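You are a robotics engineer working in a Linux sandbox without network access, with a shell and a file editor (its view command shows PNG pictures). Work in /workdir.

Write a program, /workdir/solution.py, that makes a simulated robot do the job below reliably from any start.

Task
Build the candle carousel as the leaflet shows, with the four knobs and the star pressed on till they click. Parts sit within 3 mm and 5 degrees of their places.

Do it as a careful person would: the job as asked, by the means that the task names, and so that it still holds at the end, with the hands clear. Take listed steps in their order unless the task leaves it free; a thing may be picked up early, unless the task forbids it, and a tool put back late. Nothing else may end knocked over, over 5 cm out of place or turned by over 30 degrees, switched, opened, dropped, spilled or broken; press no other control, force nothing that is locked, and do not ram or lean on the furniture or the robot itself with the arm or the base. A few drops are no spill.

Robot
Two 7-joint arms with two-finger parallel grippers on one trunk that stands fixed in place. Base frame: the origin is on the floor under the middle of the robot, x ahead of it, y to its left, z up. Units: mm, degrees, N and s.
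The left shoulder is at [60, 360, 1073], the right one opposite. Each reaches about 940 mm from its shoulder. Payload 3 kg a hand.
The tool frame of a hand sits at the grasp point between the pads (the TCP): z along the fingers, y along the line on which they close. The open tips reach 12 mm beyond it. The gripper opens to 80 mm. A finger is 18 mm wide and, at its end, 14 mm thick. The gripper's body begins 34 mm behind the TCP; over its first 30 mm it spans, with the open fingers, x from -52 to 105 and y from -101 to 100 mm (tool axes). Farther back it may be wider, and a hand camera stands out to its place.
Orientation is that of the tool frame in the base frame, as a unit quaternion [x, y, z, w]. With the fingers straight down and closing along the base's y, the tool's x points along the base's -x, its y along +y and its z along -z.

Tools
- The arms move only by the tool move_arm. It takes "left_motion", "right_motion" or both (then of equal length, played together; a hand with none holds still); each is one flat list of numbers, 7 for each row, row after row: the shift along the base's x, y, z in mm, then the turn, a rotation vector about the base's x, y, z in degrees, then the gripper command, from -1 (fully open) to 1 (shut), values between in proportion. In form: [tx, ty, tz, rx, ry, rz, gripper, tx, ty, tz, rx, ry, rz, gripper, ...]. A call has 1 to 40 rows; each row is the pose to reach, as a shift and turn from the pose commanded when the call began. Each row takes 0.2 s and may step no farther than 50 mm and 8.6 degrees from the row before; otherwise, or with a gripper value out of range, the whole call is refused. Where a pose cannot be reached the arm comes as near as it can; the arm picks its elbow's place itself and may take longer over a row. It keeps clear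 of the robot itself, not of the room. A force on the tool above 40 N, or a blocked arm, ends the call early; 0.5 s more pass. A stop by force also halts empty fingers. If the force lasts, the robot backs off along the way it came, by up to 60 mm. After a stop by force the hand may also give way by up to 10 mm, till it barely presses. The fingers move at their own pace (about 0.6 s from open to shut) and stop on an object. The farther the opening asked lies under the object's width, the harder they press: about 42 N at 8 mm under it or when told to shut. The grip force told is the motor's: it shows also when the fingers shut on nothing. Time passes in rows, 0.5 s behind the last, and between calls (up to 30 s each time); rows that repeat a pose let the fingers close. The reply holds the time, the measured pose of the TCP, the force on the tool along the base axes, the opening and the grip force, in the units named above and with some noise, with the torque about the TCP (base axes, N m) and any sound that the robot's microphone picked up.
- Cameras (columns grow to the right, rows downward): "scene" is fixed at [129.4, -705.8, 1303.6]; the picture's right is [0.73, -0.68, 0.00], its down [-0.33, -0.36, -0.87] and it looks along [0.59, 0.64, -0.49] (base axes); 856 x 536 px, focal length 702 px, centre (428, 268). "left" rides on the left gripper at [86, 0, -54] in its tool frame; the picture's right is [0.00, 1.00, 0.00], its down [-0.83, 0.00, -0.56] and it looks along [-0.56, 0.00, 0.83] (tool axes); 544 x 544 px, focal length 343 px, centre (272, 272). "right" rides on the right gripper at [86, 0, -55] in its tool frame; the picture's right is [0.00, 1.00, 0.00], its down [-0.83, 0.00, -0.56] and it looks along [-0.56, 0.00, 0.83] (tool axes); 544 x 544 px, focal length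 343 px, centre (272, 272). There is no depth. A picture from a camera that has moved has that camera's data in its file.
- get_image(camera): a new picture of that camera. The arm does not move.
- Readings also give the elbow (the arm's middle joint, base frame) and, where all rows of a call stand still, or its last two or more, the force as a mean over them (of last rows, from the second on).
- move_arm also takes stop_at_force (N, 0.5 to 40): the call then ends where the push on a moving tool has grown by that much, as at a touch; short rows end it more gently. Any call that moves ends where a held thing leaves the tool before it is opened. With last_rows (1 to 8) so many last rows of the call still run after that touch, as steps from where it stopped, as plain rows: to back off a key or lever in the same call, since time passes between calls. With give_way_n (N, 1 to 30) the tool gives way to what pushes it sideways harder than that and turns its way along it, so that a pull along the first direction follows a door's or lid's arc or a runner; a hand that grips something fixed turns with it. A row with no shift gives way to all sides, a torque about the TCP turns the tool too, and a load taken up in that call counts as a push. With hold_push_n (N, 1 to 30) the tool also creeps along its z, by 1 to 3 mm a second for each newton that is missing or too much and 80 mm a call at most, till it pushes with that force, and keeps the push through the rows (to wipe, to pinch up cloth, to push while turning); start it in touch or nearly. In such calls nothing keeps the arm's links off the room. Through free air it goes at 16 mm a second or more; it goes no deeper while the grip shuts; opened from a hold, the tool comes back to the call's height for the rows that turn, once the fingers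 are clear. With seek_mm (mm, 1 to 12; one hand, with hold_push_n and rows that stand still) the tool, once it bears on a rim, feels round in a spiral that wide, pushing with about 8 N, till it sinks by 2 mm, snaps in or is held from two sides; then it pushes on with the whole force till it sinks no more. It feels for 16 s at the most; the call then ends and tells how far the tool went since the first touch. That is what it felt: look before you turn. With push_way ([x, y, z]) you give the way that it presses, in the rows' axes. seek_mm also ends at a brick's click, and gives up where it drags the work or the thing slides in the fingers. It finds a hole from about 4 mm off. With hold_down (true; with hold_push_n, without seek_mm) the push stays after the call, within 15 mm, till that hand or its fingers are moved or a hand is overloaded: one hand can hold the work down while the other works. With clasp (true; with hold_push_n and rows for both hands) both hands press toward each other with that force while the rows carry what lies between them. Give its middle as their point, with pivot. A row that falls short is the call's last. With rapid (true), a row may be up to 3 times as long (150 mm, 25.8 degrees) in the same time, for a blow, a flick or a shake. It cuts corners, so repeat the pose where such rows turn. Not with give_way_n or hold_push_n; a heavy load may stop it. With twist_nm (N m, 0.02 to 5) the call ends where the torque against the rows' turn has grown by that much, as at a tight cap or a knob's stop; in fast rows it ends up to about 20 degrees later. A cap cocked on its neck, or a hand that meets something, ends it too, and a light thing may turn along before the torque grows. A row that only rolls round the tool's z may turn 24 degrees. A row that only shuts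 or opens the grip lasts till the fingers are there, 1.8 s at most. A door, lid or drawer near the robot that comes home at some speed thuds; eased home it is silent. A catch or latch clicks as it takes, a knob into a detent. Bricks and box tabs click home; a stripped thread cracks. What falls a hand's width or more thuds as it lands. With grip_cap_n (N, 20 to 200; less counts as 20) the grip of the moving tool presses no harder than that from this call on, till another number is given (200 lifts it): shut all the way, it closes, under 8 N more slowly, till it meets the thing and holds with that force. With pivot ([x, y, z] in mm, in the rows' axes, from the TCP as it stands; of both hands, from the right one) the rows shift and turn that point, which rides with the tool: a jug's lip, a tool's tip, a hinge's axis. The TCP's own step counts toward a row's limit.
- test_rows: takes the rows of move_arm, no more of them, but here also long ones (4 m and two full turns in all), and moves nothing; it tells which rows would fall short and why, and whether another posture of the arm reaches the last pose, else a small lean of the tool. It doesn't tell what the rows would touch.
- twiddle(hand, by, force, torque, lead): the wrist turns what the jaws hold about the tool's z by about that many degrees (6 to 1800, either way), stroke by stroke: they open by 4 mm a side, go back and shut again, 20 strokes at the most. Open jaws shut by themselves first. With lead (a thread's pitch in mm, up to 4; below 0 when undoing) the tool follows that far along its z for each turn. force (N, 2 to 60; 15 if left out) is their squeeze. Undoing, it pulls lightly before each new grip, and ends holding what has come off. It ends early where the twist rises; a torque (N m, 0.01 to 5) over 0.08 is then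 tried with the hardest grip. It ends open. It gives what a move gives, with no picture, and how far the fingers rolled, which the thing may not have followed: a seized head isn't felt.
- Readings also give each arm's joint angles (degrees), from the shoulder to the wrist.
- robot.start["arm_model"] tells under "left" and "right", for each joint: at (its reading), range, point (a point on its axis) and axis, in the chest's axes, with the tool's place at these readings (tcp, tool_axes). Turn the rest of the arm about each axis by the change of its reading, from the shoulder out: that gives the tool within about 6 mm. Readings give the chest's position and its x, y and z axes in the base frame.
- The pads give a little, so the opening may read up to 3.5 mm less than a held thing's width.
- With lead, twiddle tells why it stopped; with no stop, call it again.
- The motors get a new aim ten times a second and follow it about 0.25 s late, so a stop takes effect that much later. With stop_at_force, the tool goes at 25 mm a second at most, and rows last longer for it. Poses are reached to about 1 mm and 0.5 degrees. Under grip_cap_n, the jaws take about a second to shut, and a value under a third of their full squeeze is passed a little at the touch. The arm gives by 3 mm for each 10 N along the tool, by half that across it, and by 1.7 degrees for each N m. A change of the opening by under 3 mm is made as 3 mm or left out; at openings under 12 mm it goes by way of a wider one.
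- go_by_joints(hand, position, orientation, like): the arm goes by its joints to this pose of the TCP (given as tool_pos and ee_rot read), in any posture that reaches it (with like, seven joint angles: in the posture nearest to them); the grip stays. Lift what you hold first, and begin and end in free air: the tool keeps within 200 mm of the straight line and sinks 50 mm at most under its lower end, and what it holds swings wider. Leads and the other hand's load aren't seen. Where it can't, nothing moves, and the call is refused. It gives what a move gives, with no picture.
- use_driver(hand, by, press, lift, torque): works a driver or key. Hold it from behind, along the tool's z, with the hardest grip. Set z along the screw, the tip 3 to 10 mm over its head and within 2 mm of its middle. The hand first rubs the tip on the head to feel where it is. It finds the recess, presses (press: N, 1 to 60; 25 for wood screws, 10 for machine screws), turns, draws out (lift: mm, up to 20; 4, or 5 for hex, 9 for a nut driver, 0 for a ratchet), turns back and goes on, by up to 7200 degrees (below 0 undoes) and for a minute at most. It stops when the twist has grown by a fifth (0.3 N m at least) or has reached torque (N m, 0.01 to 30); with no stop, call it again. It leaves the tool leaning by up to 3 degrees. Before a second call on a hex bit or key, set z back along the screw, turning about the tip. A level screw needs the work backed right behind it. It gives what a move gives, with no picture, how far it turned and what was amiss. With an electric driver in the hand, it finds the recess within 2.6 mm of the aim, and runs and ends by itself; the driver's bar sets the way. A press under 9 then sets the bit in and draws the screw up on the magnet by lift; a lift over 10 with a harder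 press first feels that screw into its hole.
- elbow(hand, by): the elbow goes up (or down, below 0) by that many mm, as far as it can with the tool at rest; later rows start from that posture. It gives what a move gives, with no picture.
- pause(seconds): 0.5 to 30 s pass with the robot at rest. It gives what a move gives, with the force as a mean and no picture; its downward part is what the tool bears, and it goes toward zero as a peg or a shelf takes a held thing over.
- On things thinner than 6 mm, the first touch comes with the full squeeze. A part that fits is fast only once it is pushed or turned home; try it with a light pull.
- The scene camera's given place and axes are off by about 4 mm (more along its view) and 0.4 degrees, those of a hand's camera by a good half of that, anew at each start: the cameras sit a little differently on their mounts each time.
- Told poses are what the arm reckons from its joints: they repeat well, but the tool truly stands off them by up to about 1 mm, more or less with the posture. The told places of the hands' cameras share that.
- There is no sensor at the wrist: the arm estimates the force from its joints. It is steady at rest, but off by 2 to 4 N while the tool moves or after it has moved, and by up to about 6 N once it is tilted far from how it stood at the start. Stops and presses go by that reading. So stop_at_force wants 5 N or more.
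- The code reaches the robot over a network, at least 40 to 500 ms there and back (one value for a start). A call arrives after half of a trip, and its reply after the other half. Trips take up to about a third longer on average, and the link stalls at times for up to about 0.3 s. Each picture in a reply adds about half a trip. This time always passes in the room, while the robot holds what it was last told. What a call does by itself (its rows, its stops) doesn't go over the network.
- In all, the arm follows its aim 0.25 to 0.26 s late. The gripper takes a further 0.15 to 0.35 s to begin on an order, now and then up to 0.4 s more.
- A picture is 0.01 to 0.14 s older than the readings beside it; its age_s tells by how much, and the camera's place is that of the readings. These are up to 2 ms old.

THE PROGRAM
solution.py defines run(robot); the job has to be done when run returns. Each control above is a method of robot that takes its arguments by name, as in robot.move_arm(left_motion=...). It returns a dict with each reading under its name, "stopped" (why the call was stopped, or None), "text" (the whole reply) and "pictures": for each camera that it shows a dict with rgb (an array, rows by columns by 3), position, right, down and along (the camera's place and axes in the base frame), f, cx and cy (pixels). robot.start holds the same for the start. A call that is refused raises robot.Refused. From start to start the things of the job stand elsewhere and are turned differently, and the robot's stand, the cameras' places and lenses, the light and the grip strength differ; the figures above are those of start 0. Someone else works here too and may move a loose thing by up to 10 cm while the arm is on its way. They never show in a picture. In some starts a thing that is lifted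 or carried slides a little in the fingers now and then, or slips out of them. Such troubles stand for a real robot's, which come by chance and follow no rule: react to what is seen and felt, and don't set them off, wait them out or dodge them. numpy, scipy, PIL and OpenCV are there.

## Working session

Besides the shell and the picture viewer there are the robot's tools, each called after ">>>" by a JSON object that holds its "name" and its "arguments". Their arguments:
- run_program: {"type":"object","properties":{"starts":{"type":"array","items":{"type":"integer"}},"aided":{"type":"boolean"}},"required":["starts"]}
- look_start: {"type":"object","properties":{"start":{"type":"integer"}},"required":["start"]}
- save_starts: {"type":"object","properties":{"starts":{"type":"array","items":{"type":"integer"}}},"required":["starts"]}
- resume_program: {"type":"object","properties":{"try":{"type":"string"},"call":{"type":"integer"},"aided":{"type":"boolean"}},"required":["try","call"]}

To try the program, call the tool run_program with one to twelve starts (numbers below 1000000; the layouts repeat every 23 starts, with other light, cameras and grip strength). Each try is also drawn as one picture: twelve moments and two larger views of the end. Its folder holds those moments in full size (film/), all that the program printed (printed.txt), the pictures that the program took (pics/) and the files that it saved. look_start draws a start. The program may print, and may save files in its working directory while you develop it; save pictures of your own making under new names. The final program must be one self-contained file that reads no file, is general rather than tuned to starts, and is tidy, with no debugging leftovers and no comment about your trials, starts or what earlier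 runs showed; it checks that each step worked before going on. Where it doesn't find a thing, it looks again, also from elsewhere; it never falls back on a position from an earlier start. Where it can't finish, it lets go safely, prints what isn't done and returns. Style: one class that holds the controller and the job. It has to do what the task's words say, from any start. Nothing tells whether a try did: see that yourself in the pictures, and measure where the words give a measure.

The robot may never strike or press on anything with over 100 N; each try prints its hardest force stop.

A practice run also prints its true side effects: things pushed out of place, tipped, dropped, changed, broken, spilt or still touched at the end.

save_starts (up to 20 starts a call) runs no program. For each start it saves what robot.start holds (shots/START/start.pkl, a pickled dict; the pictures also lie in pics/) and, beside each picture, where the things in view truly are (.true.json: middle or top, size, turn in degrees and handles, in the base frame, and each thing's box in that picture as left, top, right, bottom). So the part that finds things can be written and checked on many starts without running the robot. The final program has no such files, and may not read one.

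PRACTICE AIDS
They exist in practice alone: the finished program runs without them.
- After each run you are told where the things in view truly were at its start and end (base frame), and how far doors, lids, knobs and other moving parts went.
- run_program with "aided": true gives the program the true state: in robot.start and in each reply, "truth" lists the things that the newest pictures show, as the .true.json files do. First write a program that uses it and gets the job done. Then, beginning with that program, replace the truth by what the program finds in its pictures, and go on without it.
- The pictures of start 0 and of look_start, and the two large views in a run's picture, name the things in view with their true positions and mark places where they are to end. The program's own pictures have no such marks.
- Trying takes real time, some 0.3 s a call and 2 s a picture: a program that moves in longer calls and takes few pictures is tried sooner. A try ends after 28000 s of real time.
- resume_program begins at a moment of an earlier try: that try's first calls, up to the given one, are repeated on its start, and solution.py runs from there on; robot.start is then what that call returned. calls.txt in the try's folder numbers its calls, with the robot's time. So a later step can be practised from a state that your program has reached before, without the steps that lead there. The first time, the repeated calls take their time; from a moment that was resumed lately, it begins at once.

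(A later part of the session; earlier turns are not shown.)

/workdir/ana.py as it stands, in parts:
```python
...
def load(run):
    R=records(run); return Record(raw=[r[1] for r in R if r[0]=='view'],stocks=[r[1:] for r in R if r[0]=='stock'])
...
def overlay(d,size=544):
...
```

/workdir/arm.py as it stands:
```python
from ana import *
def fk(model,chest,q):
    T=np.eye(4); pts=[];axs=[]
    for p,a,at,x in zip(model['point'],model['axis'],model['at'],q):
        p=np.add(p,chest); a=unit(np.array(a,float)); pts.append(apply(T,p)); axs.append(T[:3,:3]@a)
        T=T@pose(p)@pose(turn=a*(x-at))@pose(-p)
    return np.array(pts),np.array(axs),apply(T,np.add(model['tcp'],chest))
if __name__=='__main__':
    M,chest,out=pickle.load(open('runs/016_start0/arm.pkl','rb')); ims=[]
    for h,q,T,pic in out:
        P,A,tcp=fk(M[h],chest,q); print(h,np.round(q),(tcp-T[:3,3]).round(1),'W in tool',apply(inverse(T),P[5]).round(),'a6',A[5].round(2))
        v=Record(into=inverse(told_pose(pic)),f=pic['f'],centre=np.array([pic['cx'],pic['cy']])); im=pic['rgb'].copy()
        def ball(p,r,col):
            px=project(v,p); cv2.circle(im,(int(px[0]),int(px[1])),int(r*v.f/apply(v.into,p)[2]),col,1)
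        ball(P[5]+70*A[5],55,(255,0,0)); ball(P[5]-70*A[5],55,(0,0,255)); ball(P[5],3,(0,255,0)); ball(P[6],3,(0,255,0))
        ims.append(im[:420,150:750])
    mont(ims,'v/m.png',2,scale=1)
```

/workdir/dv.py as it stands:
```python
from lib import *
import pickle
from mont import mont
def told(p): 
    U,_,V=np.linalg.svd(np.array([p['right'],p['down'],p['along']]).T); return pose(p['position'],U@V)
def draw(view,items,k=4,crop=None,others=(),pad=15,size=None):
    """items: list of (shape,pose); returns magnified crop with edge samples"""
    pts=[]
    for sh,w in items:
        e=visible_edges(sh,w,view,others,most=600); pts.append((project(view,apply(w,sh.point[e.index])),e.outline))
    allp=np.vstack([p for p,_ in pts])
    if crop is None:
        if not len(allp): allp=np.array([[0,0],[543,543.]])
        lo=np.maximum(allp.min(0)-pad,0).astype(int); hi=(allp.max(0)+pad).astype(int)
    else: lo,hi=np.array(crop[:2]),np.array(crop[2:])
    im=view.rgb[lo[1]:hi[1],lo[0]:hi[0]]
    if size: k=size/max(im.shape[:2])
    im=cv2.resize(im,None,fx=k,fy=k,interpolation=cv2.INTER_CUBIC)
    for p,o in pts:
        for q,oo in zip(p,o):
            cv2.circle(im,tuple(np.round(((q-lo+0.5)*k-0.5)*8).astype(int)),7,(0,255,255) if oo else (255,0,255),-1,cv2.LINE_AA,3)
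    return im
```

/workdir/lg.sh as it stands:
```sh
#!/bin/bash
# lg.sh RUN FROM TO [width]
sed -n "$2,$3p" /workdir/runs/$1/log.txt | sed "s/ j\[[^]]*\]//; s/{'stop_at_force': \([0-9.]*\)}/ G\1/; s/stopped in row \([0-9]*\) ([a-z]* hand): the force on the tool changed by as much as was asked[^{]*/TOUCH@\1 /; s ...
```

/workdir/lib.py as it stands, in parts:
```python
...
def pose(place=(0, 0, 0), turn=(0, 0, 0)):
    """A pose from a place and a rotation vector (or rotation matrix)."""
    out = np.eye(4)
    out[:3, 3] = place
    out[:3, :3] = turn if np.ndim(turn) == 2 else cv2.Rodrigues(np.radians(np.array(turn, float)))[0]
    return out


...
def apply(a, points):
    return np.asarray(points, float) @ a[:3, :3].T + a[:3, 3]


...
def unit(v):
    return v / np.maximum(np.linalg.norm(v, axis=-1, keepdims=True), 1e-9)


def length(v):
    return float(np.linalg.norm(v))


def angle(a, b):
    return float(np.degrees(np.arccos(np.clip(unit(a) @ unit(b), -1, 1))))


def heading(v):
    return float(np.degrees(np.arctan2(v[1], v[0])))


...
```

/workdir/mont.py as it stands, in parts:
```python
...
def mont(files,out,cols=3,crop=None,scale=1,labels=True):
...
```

```bash
cd /workdir && cat src/d_vision.py src/e_search.py
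```

```text
# ---------------------------------------------------------------- pictures

def project(view, points):
    local = apply(view.into, points)
    return view.centre + view.f * local[..., :2] / np.maximum(local[..., 2:], 1.0)


def rays(view, pixels):
    flat = (np.asarray(pixels, float) - view.centre) / view.f
    return unit(np.concatenate([flat, np.ones(flat.shape[:-1] + (1,))], -1) @ view.pose[:3, :3].T)


def on_level(view, pixels, height):
    way = rays(view, pixels)
    return view.pose[:3, 3] + way * (height - view.pose[2, 3]) / np.minimum(way[..., 2:], -1e-3)


def sample(image, pixels):
    grid = pixels.reshape(-1, 2).astype(np.float32)
    padded = np.pad(grid, ((0, -len(grid) % 512), (0, 0))).reshape(-1, 512, 2)
    values = cv2.remap(image, padded, None, cv2.INTER_LINEAR, borderMode=cv2.BORDER_REPLICATE)
    return values.reshape((-1,) + image.shape[2:])[:len(grid)].reshape(pixels.shape[:-1] + image.shape[2:])


def in_frame(view, pixels, margin=3):
    return ((pixels > margin) & (pixels < np.array(view.rgb.shape[1::-1]) - 1 - margin)).all(-1)


def tones(rgb):
    """Saturation, hue and brightness, on a scale that the exposure does not change."""
    red, green, blue = cv2.split(np.log(cv2.GaussianBlur(rgb.astype(np.float32), (0, 0), 1.0) + 6))
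    return red - blue, 2 * green - red - blue, (red + green + blue) / 3


def colour_balance(views):
    """A camera's colour cast and gain, from the table and the mats in its views."""
    ground = np.mgrid[600:880:4, -480:540:4, TABLE:TABLE + 1].reshape(3, -1).T
    seen = np.vstack([sample(cv2.merge(tones(view.rgb)[:2]), pixels[sample(view.free, pixels) * in_frame(view, pixels) > 0])
                      for view in views for pixels in [project(view, ground)]])
    table, mat = (np.median(seen[abs(seen[:, 0] - np.percentile(seen[:, 0], p)) < 0.1], axis=0) for p in (80, 8))
    for _ in range(4):
        table, mat = (np.median(seen[np.abs(seen - middle).max(1) < 0.15], axis=0) for middle in (table, mat))
    return Record(table=table, gain=1.05 / np.clip(table[0] - mat[0], 0.8, 1.35))


def add_colours(view, balance):
    """Gives the view a map for each colour: how well each pixel matches it, from 0 to 1."""
    saturation, hue, brightness = tones(view.rgb)
    seen = (0.73 + (saturation - float(balance.table[0])) * float(balance.gain),
            0.25 + (hue - float(balance.table[1])) * float(balance.gain), brightness)
    view.colours = np.array([1 / (1 + sum(((s - m) / w) ** 2 for s, m, w in zip(seen, *tone)) ** 2)
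                             for tone in TONES.values()], np.float32)


def told_pose(picture):
    left, _, right = np.linalg.svd(np.column_stack([picture["right"], picture["down"], picture["along"]]))
    return pose(picture["position"], left @ right)


def make_view(picture, camera, tool, opening):
    """A hand camera's picture with the poses of camera and tool."""
    red, green, blue = cv2.split(np.log(cv2.GaussianBlur(picture["rgb"].astype(np.float32), (0, 0), 0.7) + 25))
    view = Record(rgb=picture["rgb"], pose=camera, into=inverse(camera), tool=tool, f=picture["f"], colours=None,
                  centre=np.array([picture["cx"], picture["cy"]]) - 0.5, free=np.ones(red.shape, np.float32),
                  contrast=cv2.merge([(red + green + blue) / 3, 1.6 * (red - green), 1.6 * (green - blue)]),
                  blockers=[(fingers(round(opening)), tool)])
    for finger in view.blockers[0][0].pieces:
        corners = np.round(project(view, apply(tool, finger.skin))).astype(np.int32)
        cv2.fillConvexPoly(view.free, cv2.convexHull(corners), 0)
    return view


def visible_edges(shape, where, view, others=(), most=260):
    """The shape's edge samples that the view should show: index, and whether each is on the outline."""
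    eye = apply(inverse(where), view.pose[:3, 3])
    sight = eye - shape.point
    front_a, front_b = (shape.side_a * sight).sum(1) > 0, (shape.side_b * sight).sum(1) > 0
    outline = front_a != front_b
    index = np.flatnonzero(outline | (front_a & front_b & shape.sharp))
    index = index[in_frame(view, project(view, apply(where, shape.point[index])))]
    share = max(len(index) / (2 * most), 1)
    index = index[(np.arange(len(index)) * 0.618034 % 1) * share < 1]
    if shape.pieces:
        index = index[~hidden(shape, shape.point[index], eye, -0.3)]
    for other, place in list(others) + view.blockers:
        into = inverse(place)
        index = index[~hidden(other, apply(into @ where, shape.point[index]), apply(into, view.pose[:3, 3]), 0.3)]
    return Record(index=index, outline=outline[index], share=share)


def match_edges(shape, where, view, edges, reach, pivot):
    """Looks across each edge sample for the picture's edge: its offset in pixels, the trust in it, the
    offset's change with a shift and turn of the shape, and the length of edge (pixels) that the sample stands for."""
    index, turn = edges.index, where[:3, :3]
    points = apply(where, shape.point[index])
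    sight = points - view.pose[:3, 3]
    outward = (shape.side_a[index] + shape.side_b[index]) @ turn.T
    tangent = shape.tangent[index] @ turn.T
    across = np.cross(tangent, sight)
    across *= np.where((across * outward).sum(1) < 0, -1, 1)[:, None]
    across = np.where(shape.sharp[index, None], across, np.cross(sight, np.cross(outward, sight)))
    across = across @ view.pose[:3, :3]
    across /= np.maximum(np.hypot(across[:, 0], across[:, 1]), 1e-9)[:, None]
    normal, depth = across[:, :2], sight @ view.pose[:3, 2]
    pull = across @ view.pose[:3, :3].T * (view.f / depth)[:, None]
    slope = np.column_stack([pull, np.radians(np.cross(points - pivot, pull))])

    steps = np.arange(-np.ceil(2.2 * reach) - 1.5, np.ceil(2.2 * reach) + 1.6, 0.5 if reach < 3 else 1.0)
    spots = project(view, points)[:, None] + steps[:, None] * normal[:, None]
    side = normal[:, None, ::-1] * [0.7, -0.7]
    seen = sample(view.contrast, spots + side) + sample(view.contrast, spots - side)
    strength = np.linalg.norm(seen[:, 2:] - seen[:, :-2], axis=2) / (4 * (steps[1] - steps[0]))
    before, here, after = strength[:, :-2], strength[:, 1:-1], strength[:, 2:]
    offset = steps[2:-2] + (steps[1] - steps[0]) * np.clip(
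        0.5 * (before - after) / np.minimum(before - 2 * here + after, -1e-6), -0.5, 0.5)
    weight = ((here >= before) & (here > after)) * here ** 2 / (here ** 2 + 0.045 ** 2)
    if view.colours is not None:
        inner = np.clip(np.round(spots[:, 2:-2] - 2 * normal[:, None]).astype(int), 0,
                        np.array(view.rgb.shape[1::-1]) - 1)
        weight *= 0.15 + 0.85 * view.colours[shape.colour[index, None], inner[..., 1], inner[..., 0]]
    weight *= np.exp(-0.5 * (offset / reach) ** 2)
    keen = weight ** 2 * np.sqrt(here)
    offset = (keen * offset).sum(1) / (keen.sum(1) + 1e-12)
    extent = shape.span[index] * view.f / depth * np.linalg.norm(np.cross(tangent, unit(sight)), axis=1)
    return offset, weight.max(1), slope, extent * edges.share * np.where(edges.outline, 1.0, 0.6)


def fit(shape, start, views, slack, others=(), reaches=(5, 3, 1.8, 1.0), pivot=None, axes=None, prior=None):
    """Fits the shape's edges to the views. slack: how far it may shift along and turn about the given axes.
    Gives the pose, the share of its edges that were found, a score, and the doubt left in the six figures."""
    prior = start if prior is None else prior
    pivot = shape.middle if pivot is None else np.array(pivot, float)
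    frame = np.kron(np.eye(2), np.eye(3) if axes is None else axes)
    stiff = np.zeros((7, 7))
    stiff[:6, :6], stiff[6, 6] = frame @ np.diag(1 / np.square(np.array(slack, float))) @ frame.T, 1 / 0.25 ** 2
    where, bleed, normal = start, 0.0, stiff
    found = total = 0.0
    for stage, reach in enumerate(reaches):
        if stage != len(reaches) - 1 or not stage:
            edges = [visible_edges(shape, where, view, others) for view in views]
        for _ in range(3):
            centre = apply(where, pivot)
            away = np.r_[centre - apply(prior, pivot), turn_of(where[:3, :3] @ prior[:3, :3].T), bleed]
            normal, pull, found, total = stiff.copy(), -stiff @ away, 0.0, 0.0
            for view, seen in zip(views, edges):
                if len(seen.index):
                    offset, trust, slope, extent = match_edges(shape, where, view, seen, reach, centre)
                    slope = np.column_stack([slope, seen.outline])
                    weight = trust * extent / (8 * (0.2 + 0.25 * reach) ** 2)
                    normal += slope.T @ (slope * weight[:, None])
                    pull += slope.T @ (weight * (offset - bleed * seen.outline))
                    found, total = found + trust @ extent, total + extent.sum()
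            step = np.linalg.solve(normal, pull)
            where = pose(centre + step[:3], step[3:6]) @ pose(-centre) @ where
            bleed += step[6]
    doubt = np.sqrt(np.diag(frame.T @ np.linalg.inv(normal)[:6, :6] @ frame))
    return Record(pose=where, share=found / max(total, 30.0), score=found - 0.3 * total, seen=total, doubt=doubt)


def camera_mount(pictures):
    """Where a hand's camera truly sits in the tool frame, from how it sees the open finger pads."""
    views, pads = [make_view(picture, CAMERA, np.eye(4), 80) for picture in pictures], pad_edges(80)
    shifts = np.mgrid[-8:8.1:0.8, -8:8.1:0.8, -8:8.1:0.8].reshape(3, -1).T
    outward, score = 0.6 * unit(pads.side_a + pads.side_b)[::4], 0
    for view in views:
        view.blockers = []
        outside, inside = (sample(view.contrast[..., 0], project(view, pads.point[::4] + shifts[:, None] + side))
                           for side in (outward, -outward))
        score += np.clip(outside - inside, -0.2, 0.4).sum(1)
    result = fit(pads, pose(shifts[score.argmax()]), views, (3, 3, 3, 0.15, 0.15, 0.15), reaches=(3, 1.5, 1.0),
                 pivot=CAMERA[:3, 3], prior=np.eye(4))
    return pose(turn=(0, -0.25, 0)) @ inverse(result.pose) @ CAMERA


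# ---------------------------------------------------------------- finding things

VOXEL = 3.0
SEARCH_BOX = np.array([[500, -600, TABLE - 1], [960, 680, TABLE + 20]])


def box_around(point, reach):
    return np.array([[*(point[:2] + side * reach), height] for side, height in zip((-1, 1), SEARCH_BOX[:, 2])])


def unexplained(view, known, colour):
    """The view's pixels that show neither the fingers nor this colour on any of the known (shape, pose) pairs."""
    free = view.free.copy()
    for shape, where in known:
        for piece in shape.pieces:
            points = apply(where, piece.skin if piece.colour == colour else np.zeros((0, 3)))
            for pixel, depth in zip(project(view, points), apply(view.into, points)[:, 2]):
                if depth > 30 and abs(pixel).max() < 2000:
                    cv2.circle(free, (int(pixel[0]), int(pixel[1])), int(view.f / depth * 4.8) + 1, 0, -1)
    return free


def colour_volume(views, known, colour, low, size, step=VOXEL):
    """For each cell of a box (indexed z, y, x), how well the views agree that it has the colour."""
    total = np.zeros((*size[::-1], 2), np.float32)
    for view in views:
        mask = unexplained(view, known, colour)
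        image = cv2.merge([view.colours[COLOURS.index(colour)] * mask, mask])
        lens = np.array([[view.f, 0, view.centre[0]], [0, view.f, view.centre[1]], [0, 0, 1]]) @ view.into[:3]
        for k, level in enumerate(total):
            warp = lens @ [[step, 0, low[0]], [0, step, low[1]], [0, 0, low[2] + k * step], [0, 0, 1]]
            level += cv2.warpPerspective(image, warp, level.shape[1::-1], flags=cv2.INTER_LINEAR | cv2.WARP_INVERSE_MAP)
    return total[..., 0] / np.maximum(total[..., 1], 1.5)


def resting(shape, tilt):
    """The shape tipped over by tilt, with its middle over the origin and its lowest point on it."""
    tipped = pose(turn=(tilt, 0, 0)) @ pose(-shape.middle * [0, 0, 1])
    return shifted(tipped, -apply(tipped, shape.skin)[:, 2].min() * UP)


@lru_cache(None)
def probes(kind, tilt):
    """For each colour of a resting part: points that should have it, and points beside them that should not."""
    shape = PARTS[kind].shape
    where = resting(shape, tilt)
    skin = apply(where, shape.skin)
    grid = np.mgrid[tuple(slice(a, b, 2.0) for a, b in zip(skin.min(0) - (9, 9, -2), skin.max(0) + (9, 9, 0)))]
    grid, out = np.moveaxis(grid, 0, -1), {}
    for colour in dict.fromkeys(piece.colour for piece in shape.pieces):
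        pieces = Record(pieces=[piece for piece in shape.pieces if piece.colour == colour])
        gap = distance(pieces, apply(inverse(where), grid.reshape(-1, 3))).reshape(grid.shape[:3])
        inside, beside = grid[gap < -0.8], grid[(gap < 8) & (gap.min(2, keepdims=True) > 3.5)]
        out[colour] = [points[np.random.default_rng(0).choice(len(points), 60 if shape.radius > 40 else 30)]
                       for points in (inside, beside)]
    return out


def rests(kind, tilts, step):
    """The ways in which a part may rest: tilt and yaw, in steps that move its ends by about step mm."""
    this = PARTS[kind]
    for tilt in tilts:
        period = 360 if tilt % 180 else this.period
        count = max(int(np.radians(period) * min(this.shape.radius, 60) / step), 1)
        yield from ((tilt, yaw) for yaw in np.arange(count) * period / count)


def search(kind, tilts, views, known, low, high, most):
    """Likely poses of a part whose foot lies in a box, by its colours alone: (score, pose), the best first."""
    shape = PARTS[kind].shape
    edge = int(shape.radius / VOXEL) + 5
    low = np.array(low, float) - VOXEL * np.array([edge, edge, 0])
    levels = int((high[2] - low[2]) / VOXEL) + 1
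    size = np.r_[((high[:2] - low[:2]) / VOXEL).astype(int) + edge, levels + int(np.ptp(shape.skin[:, 2]) / VOXEL) + 4]
    volumes = {colour: colour_volume(views, known, colour, low, size).ravel() for colour in probes(kind, 0)}
    strides = np.array([1, size[0], size[0] * size[1]])
    everywhere = np.mgrid[edge:size[0] - edge, edge:size[1] - edge, :levels].reshape(3, -1).T @ strides
    main = next(iter(volumes))
    stained = np.flatnonzero(volumes[main] > 0.4)
    allowed = np.zeros(size.prod(), bool)
    allowed[everywhere] = True
    found = []
    for tilt, yaw in rests(kind, tilts, 8.0):
        turn = standing((0, 0, 0), yaw)
        offsets = {colour: [np.round(apply(turn, points) / VOXEL).astype(int) @ strides for points in pair]
                   for colour, pair in probes(kind, tilt).items()}
        cells = np.unique(np.concatenate([stained - offset for offset in offsets[main][0][:3]]))
        cells = cells[allowed[np.clip(cells, 0, len(allowed) - 1)]]
        cells = cells[volumes[main][cells[:, None] + offsets[main][0][:10]].mean(1) > 0.35]
        score = np.mean([volumes[colour][cells[:, None] + inside].mean(1) - volumes[colour][cells[:, None] + beside].mean(1)
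                         for colour, (inside, beside) in offsets.items()], axis=0)
        places = low + VOXEL * np.column_stack(np.unravel_index(cells, size[::-1])[::-1])
        found += [(score[i], standing(places[i], yaw) @ resting(shape, tilt)) for i in peaks(score, places, most)]
    middles = np.array([apply(where, shape.middle) for _, where in found]).reshape(-1, 3)
    return [found[i] for i in peaks(np.array([score for score, _ in found]), middles, most)]


def peaks(score, places, most):
    """The indices of the best scores, none of them close to a better one."""
    score, out = score.copy(), []
    while len(out) < most and len(score) and score.max() > 0.08:
        out.append(score.argmax())
        score[np.hypot(*(places - places[out[-1]])[:, :2].T) < 14] = 0
    return out


def measure(kind, start, views, others, shift=6.0, reaches=(5, 3, 1.8, 1.0)):
    """Fits a resting part from a pose near its own."""
    this, upright = PARTS[kind], abs(start[2, 2]) > 0.9
    lean = this.lean if upright else 12.0
    spin = 15.0 if this.period else 0.01
    return fit(this.shape, start, views, (shift, shift, shift, lean, lean, spin), others, reaches, axes=start[:3, :3])


def sinking(shape, where, floor):
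    """How deep a pose lies in the floor: the least and the most that the floor's steps leave open."""
    points = apply(where, shape.skin)
    under = np.array([floor[cells(points + 4 * toward(azimuth))] for azimuth in range(0, 360, 90)])
    return (under.min(0) - points[:, 2]).max(), (under.max(0) - points[:, 2]).max()


def unrest(shape, where, floor):
    """From 0 to 1: how far a pose is from resting on the floor, neither sunk into it nor floating."""
    least, most = sinking(shape, where, floor)
    return float(np.clip((max(least, -most - 1) - 2) / 4, 0, 1))


def rested(shape, where, floor):
    """A pose that nearly rests on the floor, made to rest on it."""
    least, _ = sinking(shape, where, floor)
    return shifted(where, least * UP) if -2.5 < least < 4 else where


def settle(kind, tilts, near, views, others, floor):
    """Tries every way in which a part may rest about where a pose is, and keeps the one that fits best."""
    shape, tries = PARTS[kind].shape, []
    middle = apply(near, shape.middle)
    foot = np.r_[middle[:2], apply(near, shape.skin)[:, 2].min()]
    scale = max(max(view.f / length(view.pose[:3, 3] - middle) for view in views), 1.3)

    def merit(result):
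        return result.score - 0.2 * result.seen * unrest(shape, result.pose, floor)

    for start in [near] + [standing(foot, yaw) @ resting(shape, tilt) for tilt, yaw in rests(kind, tilts, 10.0)]:
        tries.append(measure(kind, start, views, others, reaches=(2.8 * scale, 1.3 * scale)))
    best = sorted(tries, key=merit)[-5:]
    return max((measure(kind, result.pose, views, others, reaches=(3, 1.8, 1.0)) for result in best), key=merit)


def measure_closely(kind, start, views, others, floor):
    this = PARTS[kind]
    others = beside(others, apply(start, this.shape.middle))
    if this.topples:
        return settle(kind, this.tilts, start, views, others, floor)
    return measure(kind, start, views, others, reaches=(8, 5, 3, 1.8, 1.0))


def overlaps(shape, where, others):
    """Whether a shape lies in one of the others, or is one of them."""
    for other, place in others:
        gap = distance(other, apply(inverse(place) @ where, shape.skin))
        if (gap < 1.5).mean() > 0.4 or (distance(shape, apply(inverse(where) @ place, other.skin)) < -2.5).sum() > 2:
            return True
        if (gap < -3).mean() > 0.03:
            return True
    return False


def best_views(views, point, most):
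    """The nearest of the views that have the point in their picture."""
    pixels = [project(view, point) for view in views]
    views = [view for view, pixel in zip(views, pixels) if in_frame(view, pixel, 10) and sample(view.free, pixel) > 0.5]
    return sorted(views, key=lambda view: length(view.pose[:3, 3] - point))[:most]


def beside(others, point, reach=150.0):
    return [(shape, where) for shape, where in others if length(apply(where, shape.middle) - point) < shape.radius + reach]


def on_table(ground, point):
    """Whether a point is over the table and in front of the leaflet."""
    return cv2.dilate(ground.table.astype(np.uint8), disc(5))[cells(point)] and ground.floor[cells(point)] <= TABLE + 2 * MAT


def find(kind, tilts, views, known, ground, count, box=SEARCH_BOX):
    """Parts of a kind that rest on the table and are none of the known (shape, pose) pairs, the surest first."""
    shape, fitted, found = PARTS[kind].shape, [], []
    for colour_score, where in search(kind, tilts, views, known, *box, 2 * count + 4):
        middle = apply(where, shape.middle)
        sure = [(shape, result.pose) for result in fitted if result.trust > 1.2]
        near, others = best_views(views, middle, 4), beside(list(known) + sure, middle)
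        if len(sure) == count or not near or not on_table(ground, middle) or overlaps(shape, where, others):
            continue
        if len(tilts) > 1 or kind == "turntable":
            result = settle(kind, tilts, where, near, others, ground.floor)
        else:
            result = measure(kind, where, near, others)
        result.trust = result.share + colour_score - 0.2 * unrest(shape, result.pose, ground.floor)
        if result.share > 0.22 and result.trust > 0.6 and not overlaps(shape, result.pose, others):
            fitted.append(result)
    for result in sorted(fitted, key=lambda result: -result.trust):
        if not overlaps(shape, result.pose, [(shape, other.pose) for other in found]):
            found.append(result)
    return found
```

```bash
cd /workdir && cp -r src src_ctx6 && ls runs | tail -30 | tr '\n' ' '; grep -n "STATE\|!!\|> advance\|> pick\|> set_down" runs/015_start12/log.txt | cut -c1-260 | head -40; echo; grep -n "STATE\|!!\|> advance knob\|> pick knob\|> set_down" runs/015_start5/log.txt | cut -c1-260 | tail -32
```

```text
007_start2 008_start2 009_start2 009_start2301 009_start2305 009_start2308 009_start2319 009_start2322 010_start2 010_start8 011_start2 011_start5 011_start8 012_start2 013_start2 014_start0 014_start13 014_start3 014_start6 014_start7 014_start9 015_start1 015_start10 015_start12 015_start15 015_start19 015_start5 015_start8 015_start9 016_start0 50: > pick base(736.9 20.1 739.1 | t0.0 az13 yaw-13.3) move[0.0 arm0 seat0 open39 pick(736.9 20.1 772.1 | t180.0 az-167 yaw121.7) put(640.0 21.0 773.8 | t180.0 az-167 yaw121.7)]  [221]
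71:STATE call 45
72:> advance spindle  [253]
83: > pick spindle(817.0 203.3 749.5 | t0.1 az23 yaw0.0) move[0.1 arm0 seat0 open21 pick(817.4 203.4 898.0 | t170.1 az-16 yaw165.0) put(639.0 20.8 908.5 | t170.0 az-31 yaw149.5)]  [264]
120:STATE call 64
121:> advance turntable  [295]
131: > pick turntable(595.4 384.6 749.3 | t12.6 az-175 yaw46.4) move[2.0 arm0 seat0 open22 pick(613.0 407.8 777.3 | t154.3 az-118 yaw41.3) put(632.4 52.3 805.0 | t146.0 az-76 yaw104.2)]  [302]
170:STATE call 83
171:> advance tree  [348]
187: > pick tree(609.5 265.0 748.2 | t1.4 az156 yaw0.0) move[3.0 arm1 seat2 open41 pick(608.8 265.3 777.7 | t146.2 az73 yaw-104.1) put(671.9 11.3 817.5 | t146.0 az135 yaw-45.4)]  [361]
230:STATE call 103
231:> advance tree  [404]
247: > pick tree(770.3 201.5 748.2 | t1.6 az147 yaw0.0) move[2.0 arm0 seat1 open41 pick(769.6 201.9 777.8 | t144.7 az-1 yaw-179.4) put(613.7 -1.9 816.4 | t146.3 az30 yaw-150.9)]  [421]
289:STATE call 124
290:> advance tree  [462]
300:!! advance: RuntimeError('there is no way to take the tree')
337:STATE call 153
338:> advance tree  [510]
349:!! advance: RuntimeError('there is no way to take the tree')
386:STATE call 183
387:> advance tree  [567]
398:!! advance: RuntimeError('there is no way to take the tree')
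435:STATE call 213
436:> advance tree  [620]
447:!! advance: RuntimeError('there is no way to take the tree')
486:STATE call 245
487:> advance tree  [681]
498:!! advance: RuntimeError('there is no way to take the tree')

727:STATE call 282
775:STATE call 300
824:STATE call 318
825:> advance knob  [1090]
843: > pick knob(662.6 -347.6 748.2 | t1.0 az119 yaw160.3) move[0.1 arm1 seat1 open35 pick(662.4 -347.3 763.4 | t170.2 az35 yaw-139.5) put(690.8 111.5 892.3 | t170.0 az75 yaw-104.8)]  [1108]
881:STATE call 336
882:> advance knob  [1159]
898: > pick knob(628.0 -85.4 748.3 | t1.6 az-56 yaw119.5) move[0.1 arm1 seat0 open35 pick(628.2 -85.7 763.5 | t169.6 az53 yaw-135.8) put(690.7 10.9 892.3 | t170.0 az45 yaw-134.6)]  [1174]
936:STATE call 354
937:> advance knob  [1228]
951: > pick knob(679.3 -84.4 748.0 | t1.6 az120 yaw-160.1) move[0.0 arm1 seat2 open35 pick(679.1 -84.0 761.7 | t178.4 az-60 yaw-85.1) put(590.0 111.5 890.7 | t180.0 az90 yaw-89.7)]  [1241]
989:STATE call 372
990:> advance knob  [1294]
1000: > pick knob(560.9 -216.1 760.9 | t179.0 az-6 yaw119.7) move[13.6 arm0 seatNone open35 pick(560.9 -216.0 756.6 | t148.2 az-44 yaw134.3) put(613.7 -139.6 764.7 | t121.0 az30 yaw30.0)]  [1304]
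1008: > set_down left (610.0 -141.7 764.5 | t90.0 az30 yaw120.0)  [1319]
1020:STATE call 388
1021:> advance knob  [1333]
1034: > pick knob(608.6 -141.0 757.5 | t87.5 az29 yaw119.3) move[4.8 arm0 seat3 open35 pick(618.2 -135.6 762.9 | t170.0 az-151 yaw29.3) put(587.3 7.2 888.2 | t102.5 az45 yaw45.2)]  [1348]
1040:!! pick: RuntimeError('the knob has been moved')
1042:!! advance: RuntimeError('the knob has been moved')
1080:STATE call 426
1081:> advance knob  [1401]
1091:!! advance: RuntimeError('there is no way to take the knob')
1130:STATE call 457
1131:> advance knob  [1455]
1141:!! advance: RuntimeError('there is no way to take the knob')
1180:STATE call 488
1181:> advance knob  [1508]
1191:!! advance: RuntimeError('there is no way to take the knob')
1229:STATE call 518
1230:> advance knob  [1563]
1240:!! advance: RuntimeError('there is no way to take the knob')
```

```bash
cd /workdir && ./lg.sh 015_start5 1034 1092 170 | grep -v "stock\|^  #" ; ./lg.sh 015_start12 290 300 170 | grep -v "^  #"
```

```text
 > pick knob(608.6 -141.0 757.5 | t87.5 az29 yaw119.3) [1348]
    view 108 (619.5 -134.5 794.9 | t170.2 az-149 yaw29.4)
!! pick: RuntimeError('the knob has been moved')
     fit pick 0.01/199 (608.6 -141.0 757.5 | t87.5 az29 yaw119.3) d[-0.1  0.   0. ]
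!! advance: RuntimeError('the knob has been moved')
> free_hands   [1358]
STATE call 426
> advance knob  [1401]
 > inspect knob(678.5 -166.8 757.8 | t87.1 az174 yaw-95.7)  [1401]
    view 121 (668.1 -165.6 823.2 | t179.8 az169 yaw-179.8)
    view 122 (668.0 -166.5 823.4 | t179.9 az143 yaw-105.0)
   = knob(678.3 -166.5 757.6 | t87.7 az175 yaw-94.9)
 < plan_for nomove
!! advance: RuntimeError('there is no way to take the knob')
> free_hands   [1413]
> advance tree  [462]
 > inspect tree(726.9 148.3 751.8 | t86.6 az158 yaw-112.0)  [462]
    view 37 (701.9 158.1 817.7 | t179.8 az32 yaw-179.8)
    view 38 (701.8 158.3 818.5 | t179.9 az75 yaw104.9)
   = tree(727.6 147.5 751.9 | t87.6 az157 yaw-113.0)
 < plan_for nomove
!! advance: RuntimeError('there is no way to take the tree')
```

```bash
cd /workdir && cat > t45.py <<'E'
from ana import *
A=load('015_start5'); B=load('015_start12')
ims=[overlay(A.raw[121]),overlay(A.raw[122]),overlay(B.raw[37]),overlay(B.raw[38])]
mont(ims,'v/m.png',2,scale=0.9)
E
python t45.py
```

```text
(no output)
```

View /workdir/v/m.png

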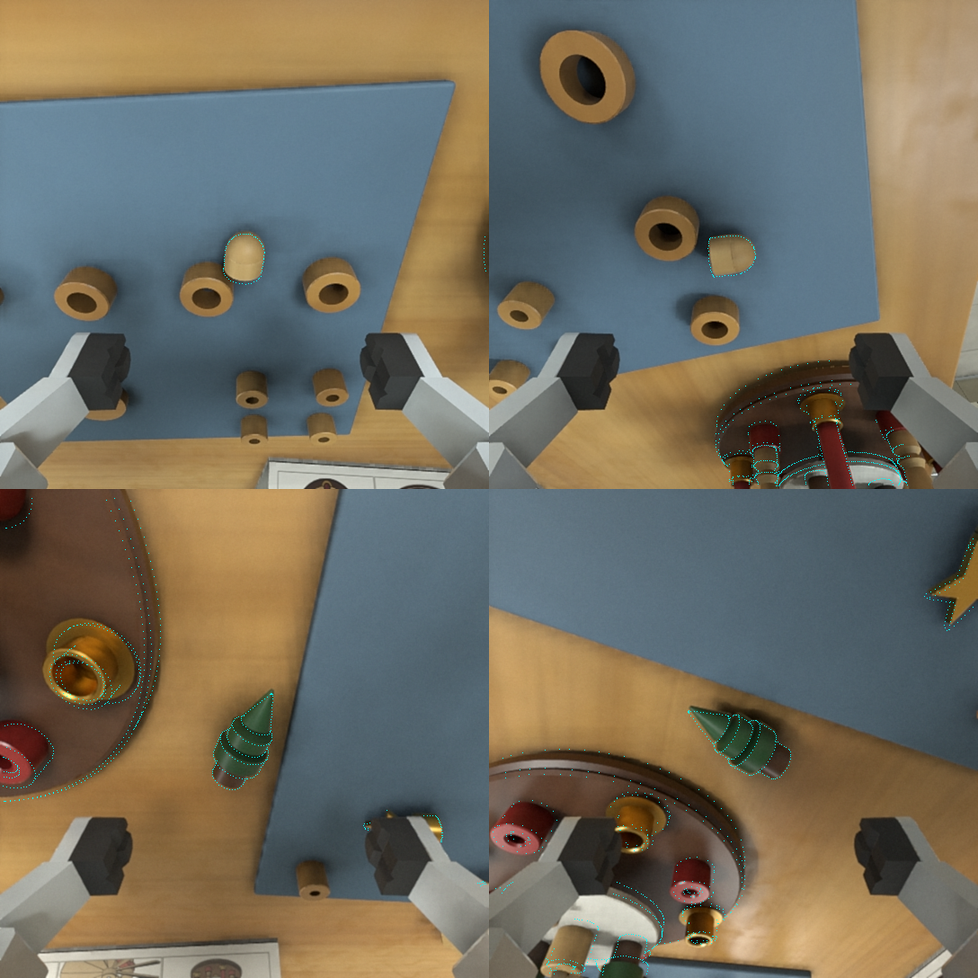

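```bash
cd /workdir && n=$(grep -n "STATE call 443" runs/015_start10/log.txt | cut -d: -f1); sed -n "$n,$((n+26))p" runs/015_start10/log.txt | cut -c1-250; cat t38.py; cat t21.py
```

```text
STATE call 443
> advance star  [1472]
 > inspect star(763.0 314.2 759.5 | t100.6 az-110 yaw-18.7)  [1472]
  > look_at [754.9 292.  755.1]  [1472]
  #444 1183s l n19 d(111.5 183.0 -148.5) -> [755.4, 291.9, 819.9] F[-1.3, 0.2, 0.5] w79.4 j[9, 45, -4, 90, 3, 45, 19]  
    view 124 (755.4 292.1 820.2 | t179.6 az88 yaw-165.1)
  #446 1187s l n16 d(-0.5 0.1 0.2) -> [755.0, 292.2, 820.4] F[0.7, -0.8, -1.3] w79.4 j[-3, 45, 11, 90, -10, 46, -49]  
    view 125 (755.0 291.9 820.6 | t179.8 az-144 yaw120.0)
   = star(762.9 314.6 758.1 | t101.2 az-110 yaw-19.0)
 > plan_for star(762.9 314.6 758.1 | t101.2 az-110 yaw-19.0)  [1483]
 < plan_for move[12.8 arm0 seatNone open45 pick(752.9 287.5 764.4 | t162.0 az70 yaw-110.3) put(622.2 -133.2 781.3 | t105.7 az22 yaw18.0)]
 > pick star(762.9 314.6 758.1 | t101.2 az-110 yaw-19.0) move[12.8 arm0 seatNone open45 pick(752.9 287.5 764.4 | t162.0 az70 yaw-110.3) put(622.2 -133.2 781.3 | t105.7 az22 yaw18.0)]  [1484]
  #448 1198s l n18 d(-1.6 -3.5 76.0) -> [753.5, 288.8, 895.7] F[-0.3, 0.4, -2.4] w45.4 j[22, 37, -16, 94, -5, 47, 50]  
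  #449 1200s l n8 d(-0.6 -1.3 11.6) -> [752.5, 287.5, 907.8] F[-0.1, 0.0, -1.7] w45.4 j[30, 37, -24, 95, -4, 47, 83]  
    view 126 (752.4 287.3 908.1 | t162.0 az69 yaw-110.4)
  #451 1207s l n37 d(0.7 -0.1 -147.4){'stop_at_force': 6} -> [759.4, 290.2, 792.2] F[0.3, -0.6, -1.5] w45.4 j[27, 50, -22, 93, -2, 36, 85] stopped in row 27 (left hand): the arm was blocked (forearm on something outside); the commanded pose is now th
!! pick: RuntimeError('the star cannot be got at')
     fit pick 0.49/348 (763.0 314.2 758.0 | t101.1 az-110 yaw-18.9) d[ 0.1 -0.4 -0.1]
!! advance: RuntimeError('the star cannot be got at')
> free_hands   [1499]
> take_stock   [1499]
  #452 1211s l n20 d(-189.4 199.8 197.8) -> [569.8, 490.3, 989.7] F[-0.1, 0.4, -0.7] w79.9 j[3, 2, -18, 129, 1, 49, -15]  {'hardest press of base, trunk or arm so far': '43 N'}
  #454 1215s l n11 d(150.2 -0.3 0.3) -> [720.3, 489.9, 990.3] F[-1.2, -0.2, -0.8] w79.9 j[0, 26, -13, 95, 7, 60, -30]  {'hardest press of base, trunk or arm so far': '43 N'}
  #456 1218s l n12 d(-0.3 -199.9 -0.3) -> [719.9, 289.7, 990.3] F[-0.9, 0.1, -1.9] w79.9 j[15, 25, -10, 97, 5, 59, 3]  {'hardest press of base, trunk or arm so far': '43 N'}
  #458 1222s l n10 d(-149.9 0.3 -0.3) -> [569.5, 289.8, 989.6] F[1.0, -0.2, -1.1] w79.9 j[18, 0, -10, 131, 0, 49, 8]  {'hardest press of base, trunk or arm so far': '43 N'}
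  #460 1226s l n12 d(0.5 -199.8 0.4) -> [570.1, 90.0, 989.6] F[0.4, 1.2, 0.2] w79.9 j[28, 10, 0, 118, 0, 52, 38]  {'hardest press of base, trunk or arm so far': '43 N'}
  #462 1229s l n10 d(149.9 0.0 0.4) -> [719.9, 90.7, 990.6] F[-0.8, -0.2, -0.7] w79.9 j[24, 34, -3, 82, 2, 64, 21]  {'hardest press of base, trunk or arm so far': '43 N'}
from t21 import *
D=load('011_start2'); d=D.raw[119]
c=offline(d['things'],D.stocks[0][1]); c.holders=offline(*D.stocks[0]).holders
s=c.all_of('star')[0]
for yaw in range(0,360,30):
    s.pose=standing((769,241,748),yaw)@resting(PARTS['star'].shape,101)
    t=time.time(); m=c.plan_for(s)
    print(yaw,'%.0fs'%(time.time()-t), 'NOWAY' if m.cost==np.inf else '[%.1f %s %s>%s seat %s goal %s]'%(m.cost,'LR'[m.arm],tl(m.start@m.style.grasp),tl(m.goal@m.style.grasp),m.seat,ps(m.goal)))
from ana import *
def tl(T): return '%d/%d'%(round(angle(T[:3,2],-UP)*np.sign(-T[2,0]+1e-6)),round(heading(-T[:3,0])))
def dry(c,pull=True):
    base=c.things[0]
    rows,_=cells(base.pose[:3,3]+np.outer(np.arange(-60,61,20),(0,1,0)))
    front=place_of(rows,c.ground.table[rows].argmax(1))[:,0].max()
    p=base.pose[0,3]-max(front+108,640); print('base',base.pose[:2,3].round(),'pull',round(p))
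    if pull and p>0: base.pose=shifted(base.pose,(-p,0,0))
    for kind in list(PARTS)[1:]:
        out=''; t=time.time()
        for n in range(12):
            if not c.free_seats(kind): break
            loose=[x for x in c.all_of(kind) if x.seat is None]
            if not loose: out+=' MISSING'; break
            ms=[c.plan_for(x,c.seat_goals(kind)) for x in loose]; i=int(np.argmin([m.cost for m in ms])); m=ms[i]; x=loose[i]
            if m.cost==np.inf: out+=' NOWAY '+ps(x.pose); x.seat=c.free_seats(kind)[0]; x.pose=c.seat_pose(kind,x.seat); continue
            out+=' [%.1f %s %s>%s%s]'%(m.cost,'LR'[m.arm],tl(m.start@m.style.grasp),tl(m.goal@m.style.grasp),'' if m.seat is not None else ' via(%d,%d,t%d)'%(*m.goal[:2,3],angle(m.goal[:3,2],UP)))
            x.pose,x.seat=m.goal,m.seat
            if m.seat is None and m.goal[2,2]>0.7: x.pose=standing((*m.goal[:2,3],c.ground.floor[cells(m.goal[:3,3])]),heading(m.goal[:3,0]))
        print(' ',kind,'%.0fs'%(time.time()-t),out,flush=True)
if __name__=='__main__':
    for r in sys.argv[1:]:
        D=load(r); c=offline(*D.stocks[0])
        for t in c.all_of('knob'): t.pose=standing((*apply(t.pose,PARTS['knob'].shape.middle)[:2],748))
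        dry(c)
```

```bash
cd /workdir && cat > t46.py <<'E'
from arm import *
import re
M,chest,out=pickle.load(open('runs/016_start0/arm.pkl','rb'))
print({k:np.round(v,2).tolist() for k,v in M['left'].items() if k in('point','axis','at')})
def fkT(model,q):
    T=np.eye(4); pts=[];axs=[]
    for p,a,at,x in zip(model['point'],model['axis'],model['at'],q):
        p=np.add(p,chest); a=unit(np.array(a,float)); pts.append(apply(T,p)); axs.append(T[:3,:3]@a)
        T=T@pose(p)@pose(turn=a*(x-at))@pose(-p)
    return np.array(pts),np.array(axs),T@pose(np.add(model['tcp'],chest),np.array(model['tool_axes']).T)
rows=[]
for f in glob.glob('runs/01[45]_start*/log.txt'):
    for l in open(f):
        m=re.match(r'\s+#(\d+) \d+s ([lr]) n\d+.*-> \[(.*?)\].* j\[(.*?)\]',l)
        if m and 'stop_at' in l:
            h='left' if m[2]=='l' else 'right'; q=eval(m[4]); P,A,T=fkT(M[h],q); rows.append((h,q,P,A,T,np.array(eval(m[3])),f,m[1]))
pickle.dump(rows,open('v/armrows.pkl','wb'))
print(len(rows),np.median([length(r[4][:3,3]-r[5]) for r in rows]))
for hh in (0.0,0.3,0.5,0.7,1.0,1.5):
  E=[]
  for h,q,P,A,T,p,f,n in rows:
    sh=P[0]; z=T[:3,2]; fl=T[:3,3]-207*z
    back=unit(unit(sh-fl)+hh*UP); out=unit(back-(back@z)*z); W=fl+88*out
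    E.append((length(W-P[5]),angle(back,P[3]-P[5]),angle(z,-UP),np.cross(z,out)@A[5]))
  E=np.array(E)
  for lo,hi in((0,40),(40,100)):
    e=E[(E[:,2]>=lo)&(E[:,2]<hi)]; print(hh,lo,len(e),'W',np.percentile(e[:,0],[50,90,99]).round(),'fore',np.percentile(e[:,1],[50,90,99]).round(),'a6',np.percentile(e[:,3],[5,50,95]).round(2))
E
python t46.py
```

```text
{'at': [12.69, 1.08, 5.6, 129.94, -0.16, 48.97, 18.3], 'point': [[60.0, 360.0, 0.0], [60.0, 360.0, 0.0], [65.8, 358.7, 315.9], [144.1, 332.8, 314.4], [470.5, 224.6, 124.6], [470.5, 224.6, 124.6], [554.1, 196.9, 17.7]], 'axis': [[0.0, 0.0, -1.0], [0.22, 0.98, 0.0], [-0.02, 0.0, -1.0], [0.31, 0.95, -0.0], [-0.72, 0.24, 0.66], [0.32, 0.95, 0.0], [-0.0, -0.0, 1.0]]}
1226 6.300320250322375
0.0 0 1191 W [ 9. 29. 76.] fore [32. 45. 54.] a6 [0.85 0.99 1.  ]
0.0 40 35 W [ 39.  95. 142.] fore [28. 40. 53.] a6 [0.33 0.9  0.98]
0.3 0 1191 W [10. 28. 73.] fore [16. 30. 39.] a6 [0.89 0.99 1.  ]
0.3 40 35 W [ 19.  99. 154.] fore [16. 32. 43.] a6 [0.04 0.98 1.  ]
0.5 0 1191 W [10. 31. 67.] fore [ 9. 22. 32.] a6 [0.87 0.99 1.  ]
0.5 40 35 W [ 15. 112. 161.] fore [15. 31. 39.] a6 [-0.17  0.98  1.  ]
0.7 0 1191 W [11. 35. 80.] fore [10. 21. 27.] a6 [0.82 0.99 1.  ]
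0.7 40 35 W [ 20. 125. 165.] fore [18. 30. 39.] a6 [-0.35  0.97  1.  ]
1.0 0 1191 W [ 12.  51. 113.] fore [16. 27. 32.] a6 [0.68 0.99 1.  ]
1.0 40 35 W [ 31. 147. 165.] fore [25. 31. 43.] a6 [-0.56  0.94  1.  ]
1.5 0 1191 W [ 15.  93. 165.] fore [25. 38. 43.] a6 [-0.14  0.99  1.  ]
1.5 40 35 W [ 43. 162. 168.] fore [33. 42. 48.] a6 [-0.76  0.88  0.99]
```

```bash
cd /workdir && cat > t47.py <<'E'
from arm import *
rows=pickle.load(open('v/armrows.pkl','rb')); out=[]; seen=set()
for h,q,P,A,T,p,f,n in rows:
    W,a=P[5],A[5]; z=T[:3,2]; fl=T[:3,3]-207*z
    back=unit(unit(P[0]-fl)+0.45*UP); o=unit(back-(back@z)*z); Wp=fl+88*o; ap=np.cross(z,o)
    key=(f,round(angle(z,-UP)/4),round(p[0]/30),round(p[1]/30))
    if angle(z,-UP)>40 and key not in seen:
        seen.add(key); print(f[5:16],n,h[0],q,'tilt %.0f az %.0f'%(angle(z,-UP),heading(z)),p,'W',W.round(),'ends z %.0f %.0f'%((W+70*a)[2],(W-70*a)[2]),'pred %.0f %.0f'%((Wp+70*ap)[2],(Wp-70*ap)[2]),'err %.0f'%length(W-Wp),'ang %.0f'%angle(back,-z))
E
python t47.py; grep -l "arm was blocked" runs/*/log.txt; grep -h "arm was blocked" runs/*/log.txt | sed 's/.*blocked/blocked/' | cut -c1-60 | sort | uniq -c
```

```text
014_start6/ 446 r (117, 82, -74, 124, 92, 16, -179) tilt 56 az -6 [579.2 -21.2 927.4] W [359.  -0. 975.] ends z 974 975 pred 997 1113 err 130 ang 45
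014_start3/ 462 l (47, 39, -22, 128, -108, 51, -9) tilt 69 az 35 [596.4 258.1 776.8] W [456. 175. 931.] ends z 943 919 pred 954 855 err 58 ang 58
015_start8/ 440 l (-6, 50, 3, 94, 47, 63, 40) tilt 46 az -104 [678.3 295.5 762.2] W [646. 397. 951.] ends z 919 983 pred 903 981 err 17 ang 78
015_start8/ 445 l (-10, 18, 34, 120, 83, 32, -122) tilt 57 az -71 [635.3  69.6 982.9] W [ 518.  182. 1142.] ends z 1092 1192 pred 1048 1165 err 45 ang 52
015_start8/ 447 l (-10, 20, 34, 121, 88, 29, -131) tilt 56 az -69 [632.5  75.1 961.4] W [ 516.  183. 1122.] ends z 1075 1168 pred 1024 1140 err 51 ang 49
014_start9/ 70 r (58, 69, -9, 72, -1, -1, -8) tilt 41 az 45 [567.7 301.  769.3] W [449. 138. 868.] ends z 857 879 pred 852 890 err 17 ang 16
015_start15 40 l (28, 50, 11, 96, 85, 19, -122) tilt 42 az -76 [628.5 -67.4 769.3] W [523.  11. 947.] ends z 907 987 pred 867 961 err 51 ang 36
015_start15 87 l (56, 58, -53, 129, 153, 17, -72) tilt 40 az 33 [553.  489.3 767.5] W [489. 341. 925.] ends z 880 971 pred 952 866 err 174 ang 20
015_start15 460 r (71, 47, -26, 80, -52, 68, -64) tilt 66 az -38 [631.6 113.9 982.9] W [ 445.  156. 1096.] ends z 1039 1153 pred 1035 1151 err 4 ang 82
015_start15 462 r (72, 50, -26, 78, -54, 69, -63) tilt 69 az -37 [631.4 117.2 963.5] W [ 435.  170. 1076.] ends z 1018 1133 pred 1014 1131 err 4 ang 83
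015_start5/ 386 l (60, 65, -10, 72, -63, 59, -52) tilt 59 az 30 [ 614.8 -138.9  762.6] W [ 444. -158.  913.] ends z 960 866 pred 957 855 err 10 ang 69
014_start0/ 461 l (74, 39, -39, 99, -68, 40, -59) tilt 67 az 21 [676.6 -43.3 982.9] W [ 485.  -37. 1103.] ends z 1158 1048 pred 1147 1024 err 21 ang 62
014_start7/ 470 l (78, 54, -52, 84, -26, 68, -71) tilt 64 az 59 [680.5  42.3 984. ] W [ 519.  -73. 1104.] ends z 1163 1044 pred 1170 1057 err 12 ang 90
014_start7/ 472 l (78, 58, -52, 83, -27, 69, -69) tilt 68 az 60 [680.2  39.8 965.4] W [ 519.  -79. 1072.] ends z 1132 1011 pred 1138 1025 err 11 ang 92
015_start9/ 362 r (2, 46, 2, 100, 3, 79, 5) tilt 45 az 178 [ 541.9 -308.4  754.5] W [ 627. -324.  961.] ends z 965 957 pred 965 957 err 1 ang 98
015_start9/ 426 l (1, 73, 10, 53, 45, 53, 73) tilt 45 az -81 [840.5 167.1 762.3] W [743. 289. 932.] ends z 885 980 pred 888 983 err 4 ang 59
015_start9/ 432 l (-1, 28, 33, 109, 70, 32, -114) tilt 56 az -82 [641.4 -28.7 982.5] W [ 541.  111. 1124.] ends z 1072 1177 pred 1042 1157 err 31 ang 54
015_start9/ 434 l (-3, 30, 34, 109, 72, 35, -116) tilt 59 az -85 [638.7 -22.3 960.3] W [ 547.  121. 1110.] ends z 1059 1162 pred 1026 1144 err 31 ang 57
015_start1/ 75 l (-34, 46, 31, 143, -19, -33, -53) tilt 41 az -36 [577.4 278.3 772.8] W [392. 348. 880.] ends z 854 906 pred 877 969 err 75 ang 27
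015_start1/ 142 l (72, 60, -31, 73, -28, 66, -62) tilt 53 az 49 [614.9 -98.7 845.8] W [ 461. -163. 1011.] ends z 1061 960 pred 1064 968 err 8 ang 81
015_start1/ 144 l (72, 65, -32, 71, -29, 68, -60) tilt 58 az 51 [ 613.5 -100.4  825.4] W [ 463. -162.  970.] ends z 1022 919 pred 1025 927 err 8 ang 83
015_start1/ 432 l (74, 54, -36, 71, -36, 77, -68) tilt 65 az 51 [637.4 -86.2 983.3] W [ 467. -167. 1104.] ends z 1163 1045 pred 1167 1054 err 8 ang 91
015_start1/ 434 l (75, 59, -37, 69, -38, 80, -67) tilt 71 az 52 [635.3 -86.1 964.3] W [ 461. -179. 1065.] ends z 1124 1005 pred 1128 1014 err 8 ang 94
015_start1/ 435 l (74, 60, -36, 68, -37, 79, -66) tilt 69 az 52 [635.3 -87.1 944.2] W [ 464. -179. 1056.] ends z 1115 996 pred 1119 1006 err 8 ang 93
015_start10 40 l (74, 61, -41, 99, -33, 3, 91) tilt 43 az 1 [632.  -88.9 769.6] W [489.  -5. 923.] ends z 971 875 pred 968 872 err 5 ang 37
runs/015_start10/log.txt
      5 blocked (forearm on something outside); the commanded pose i
```

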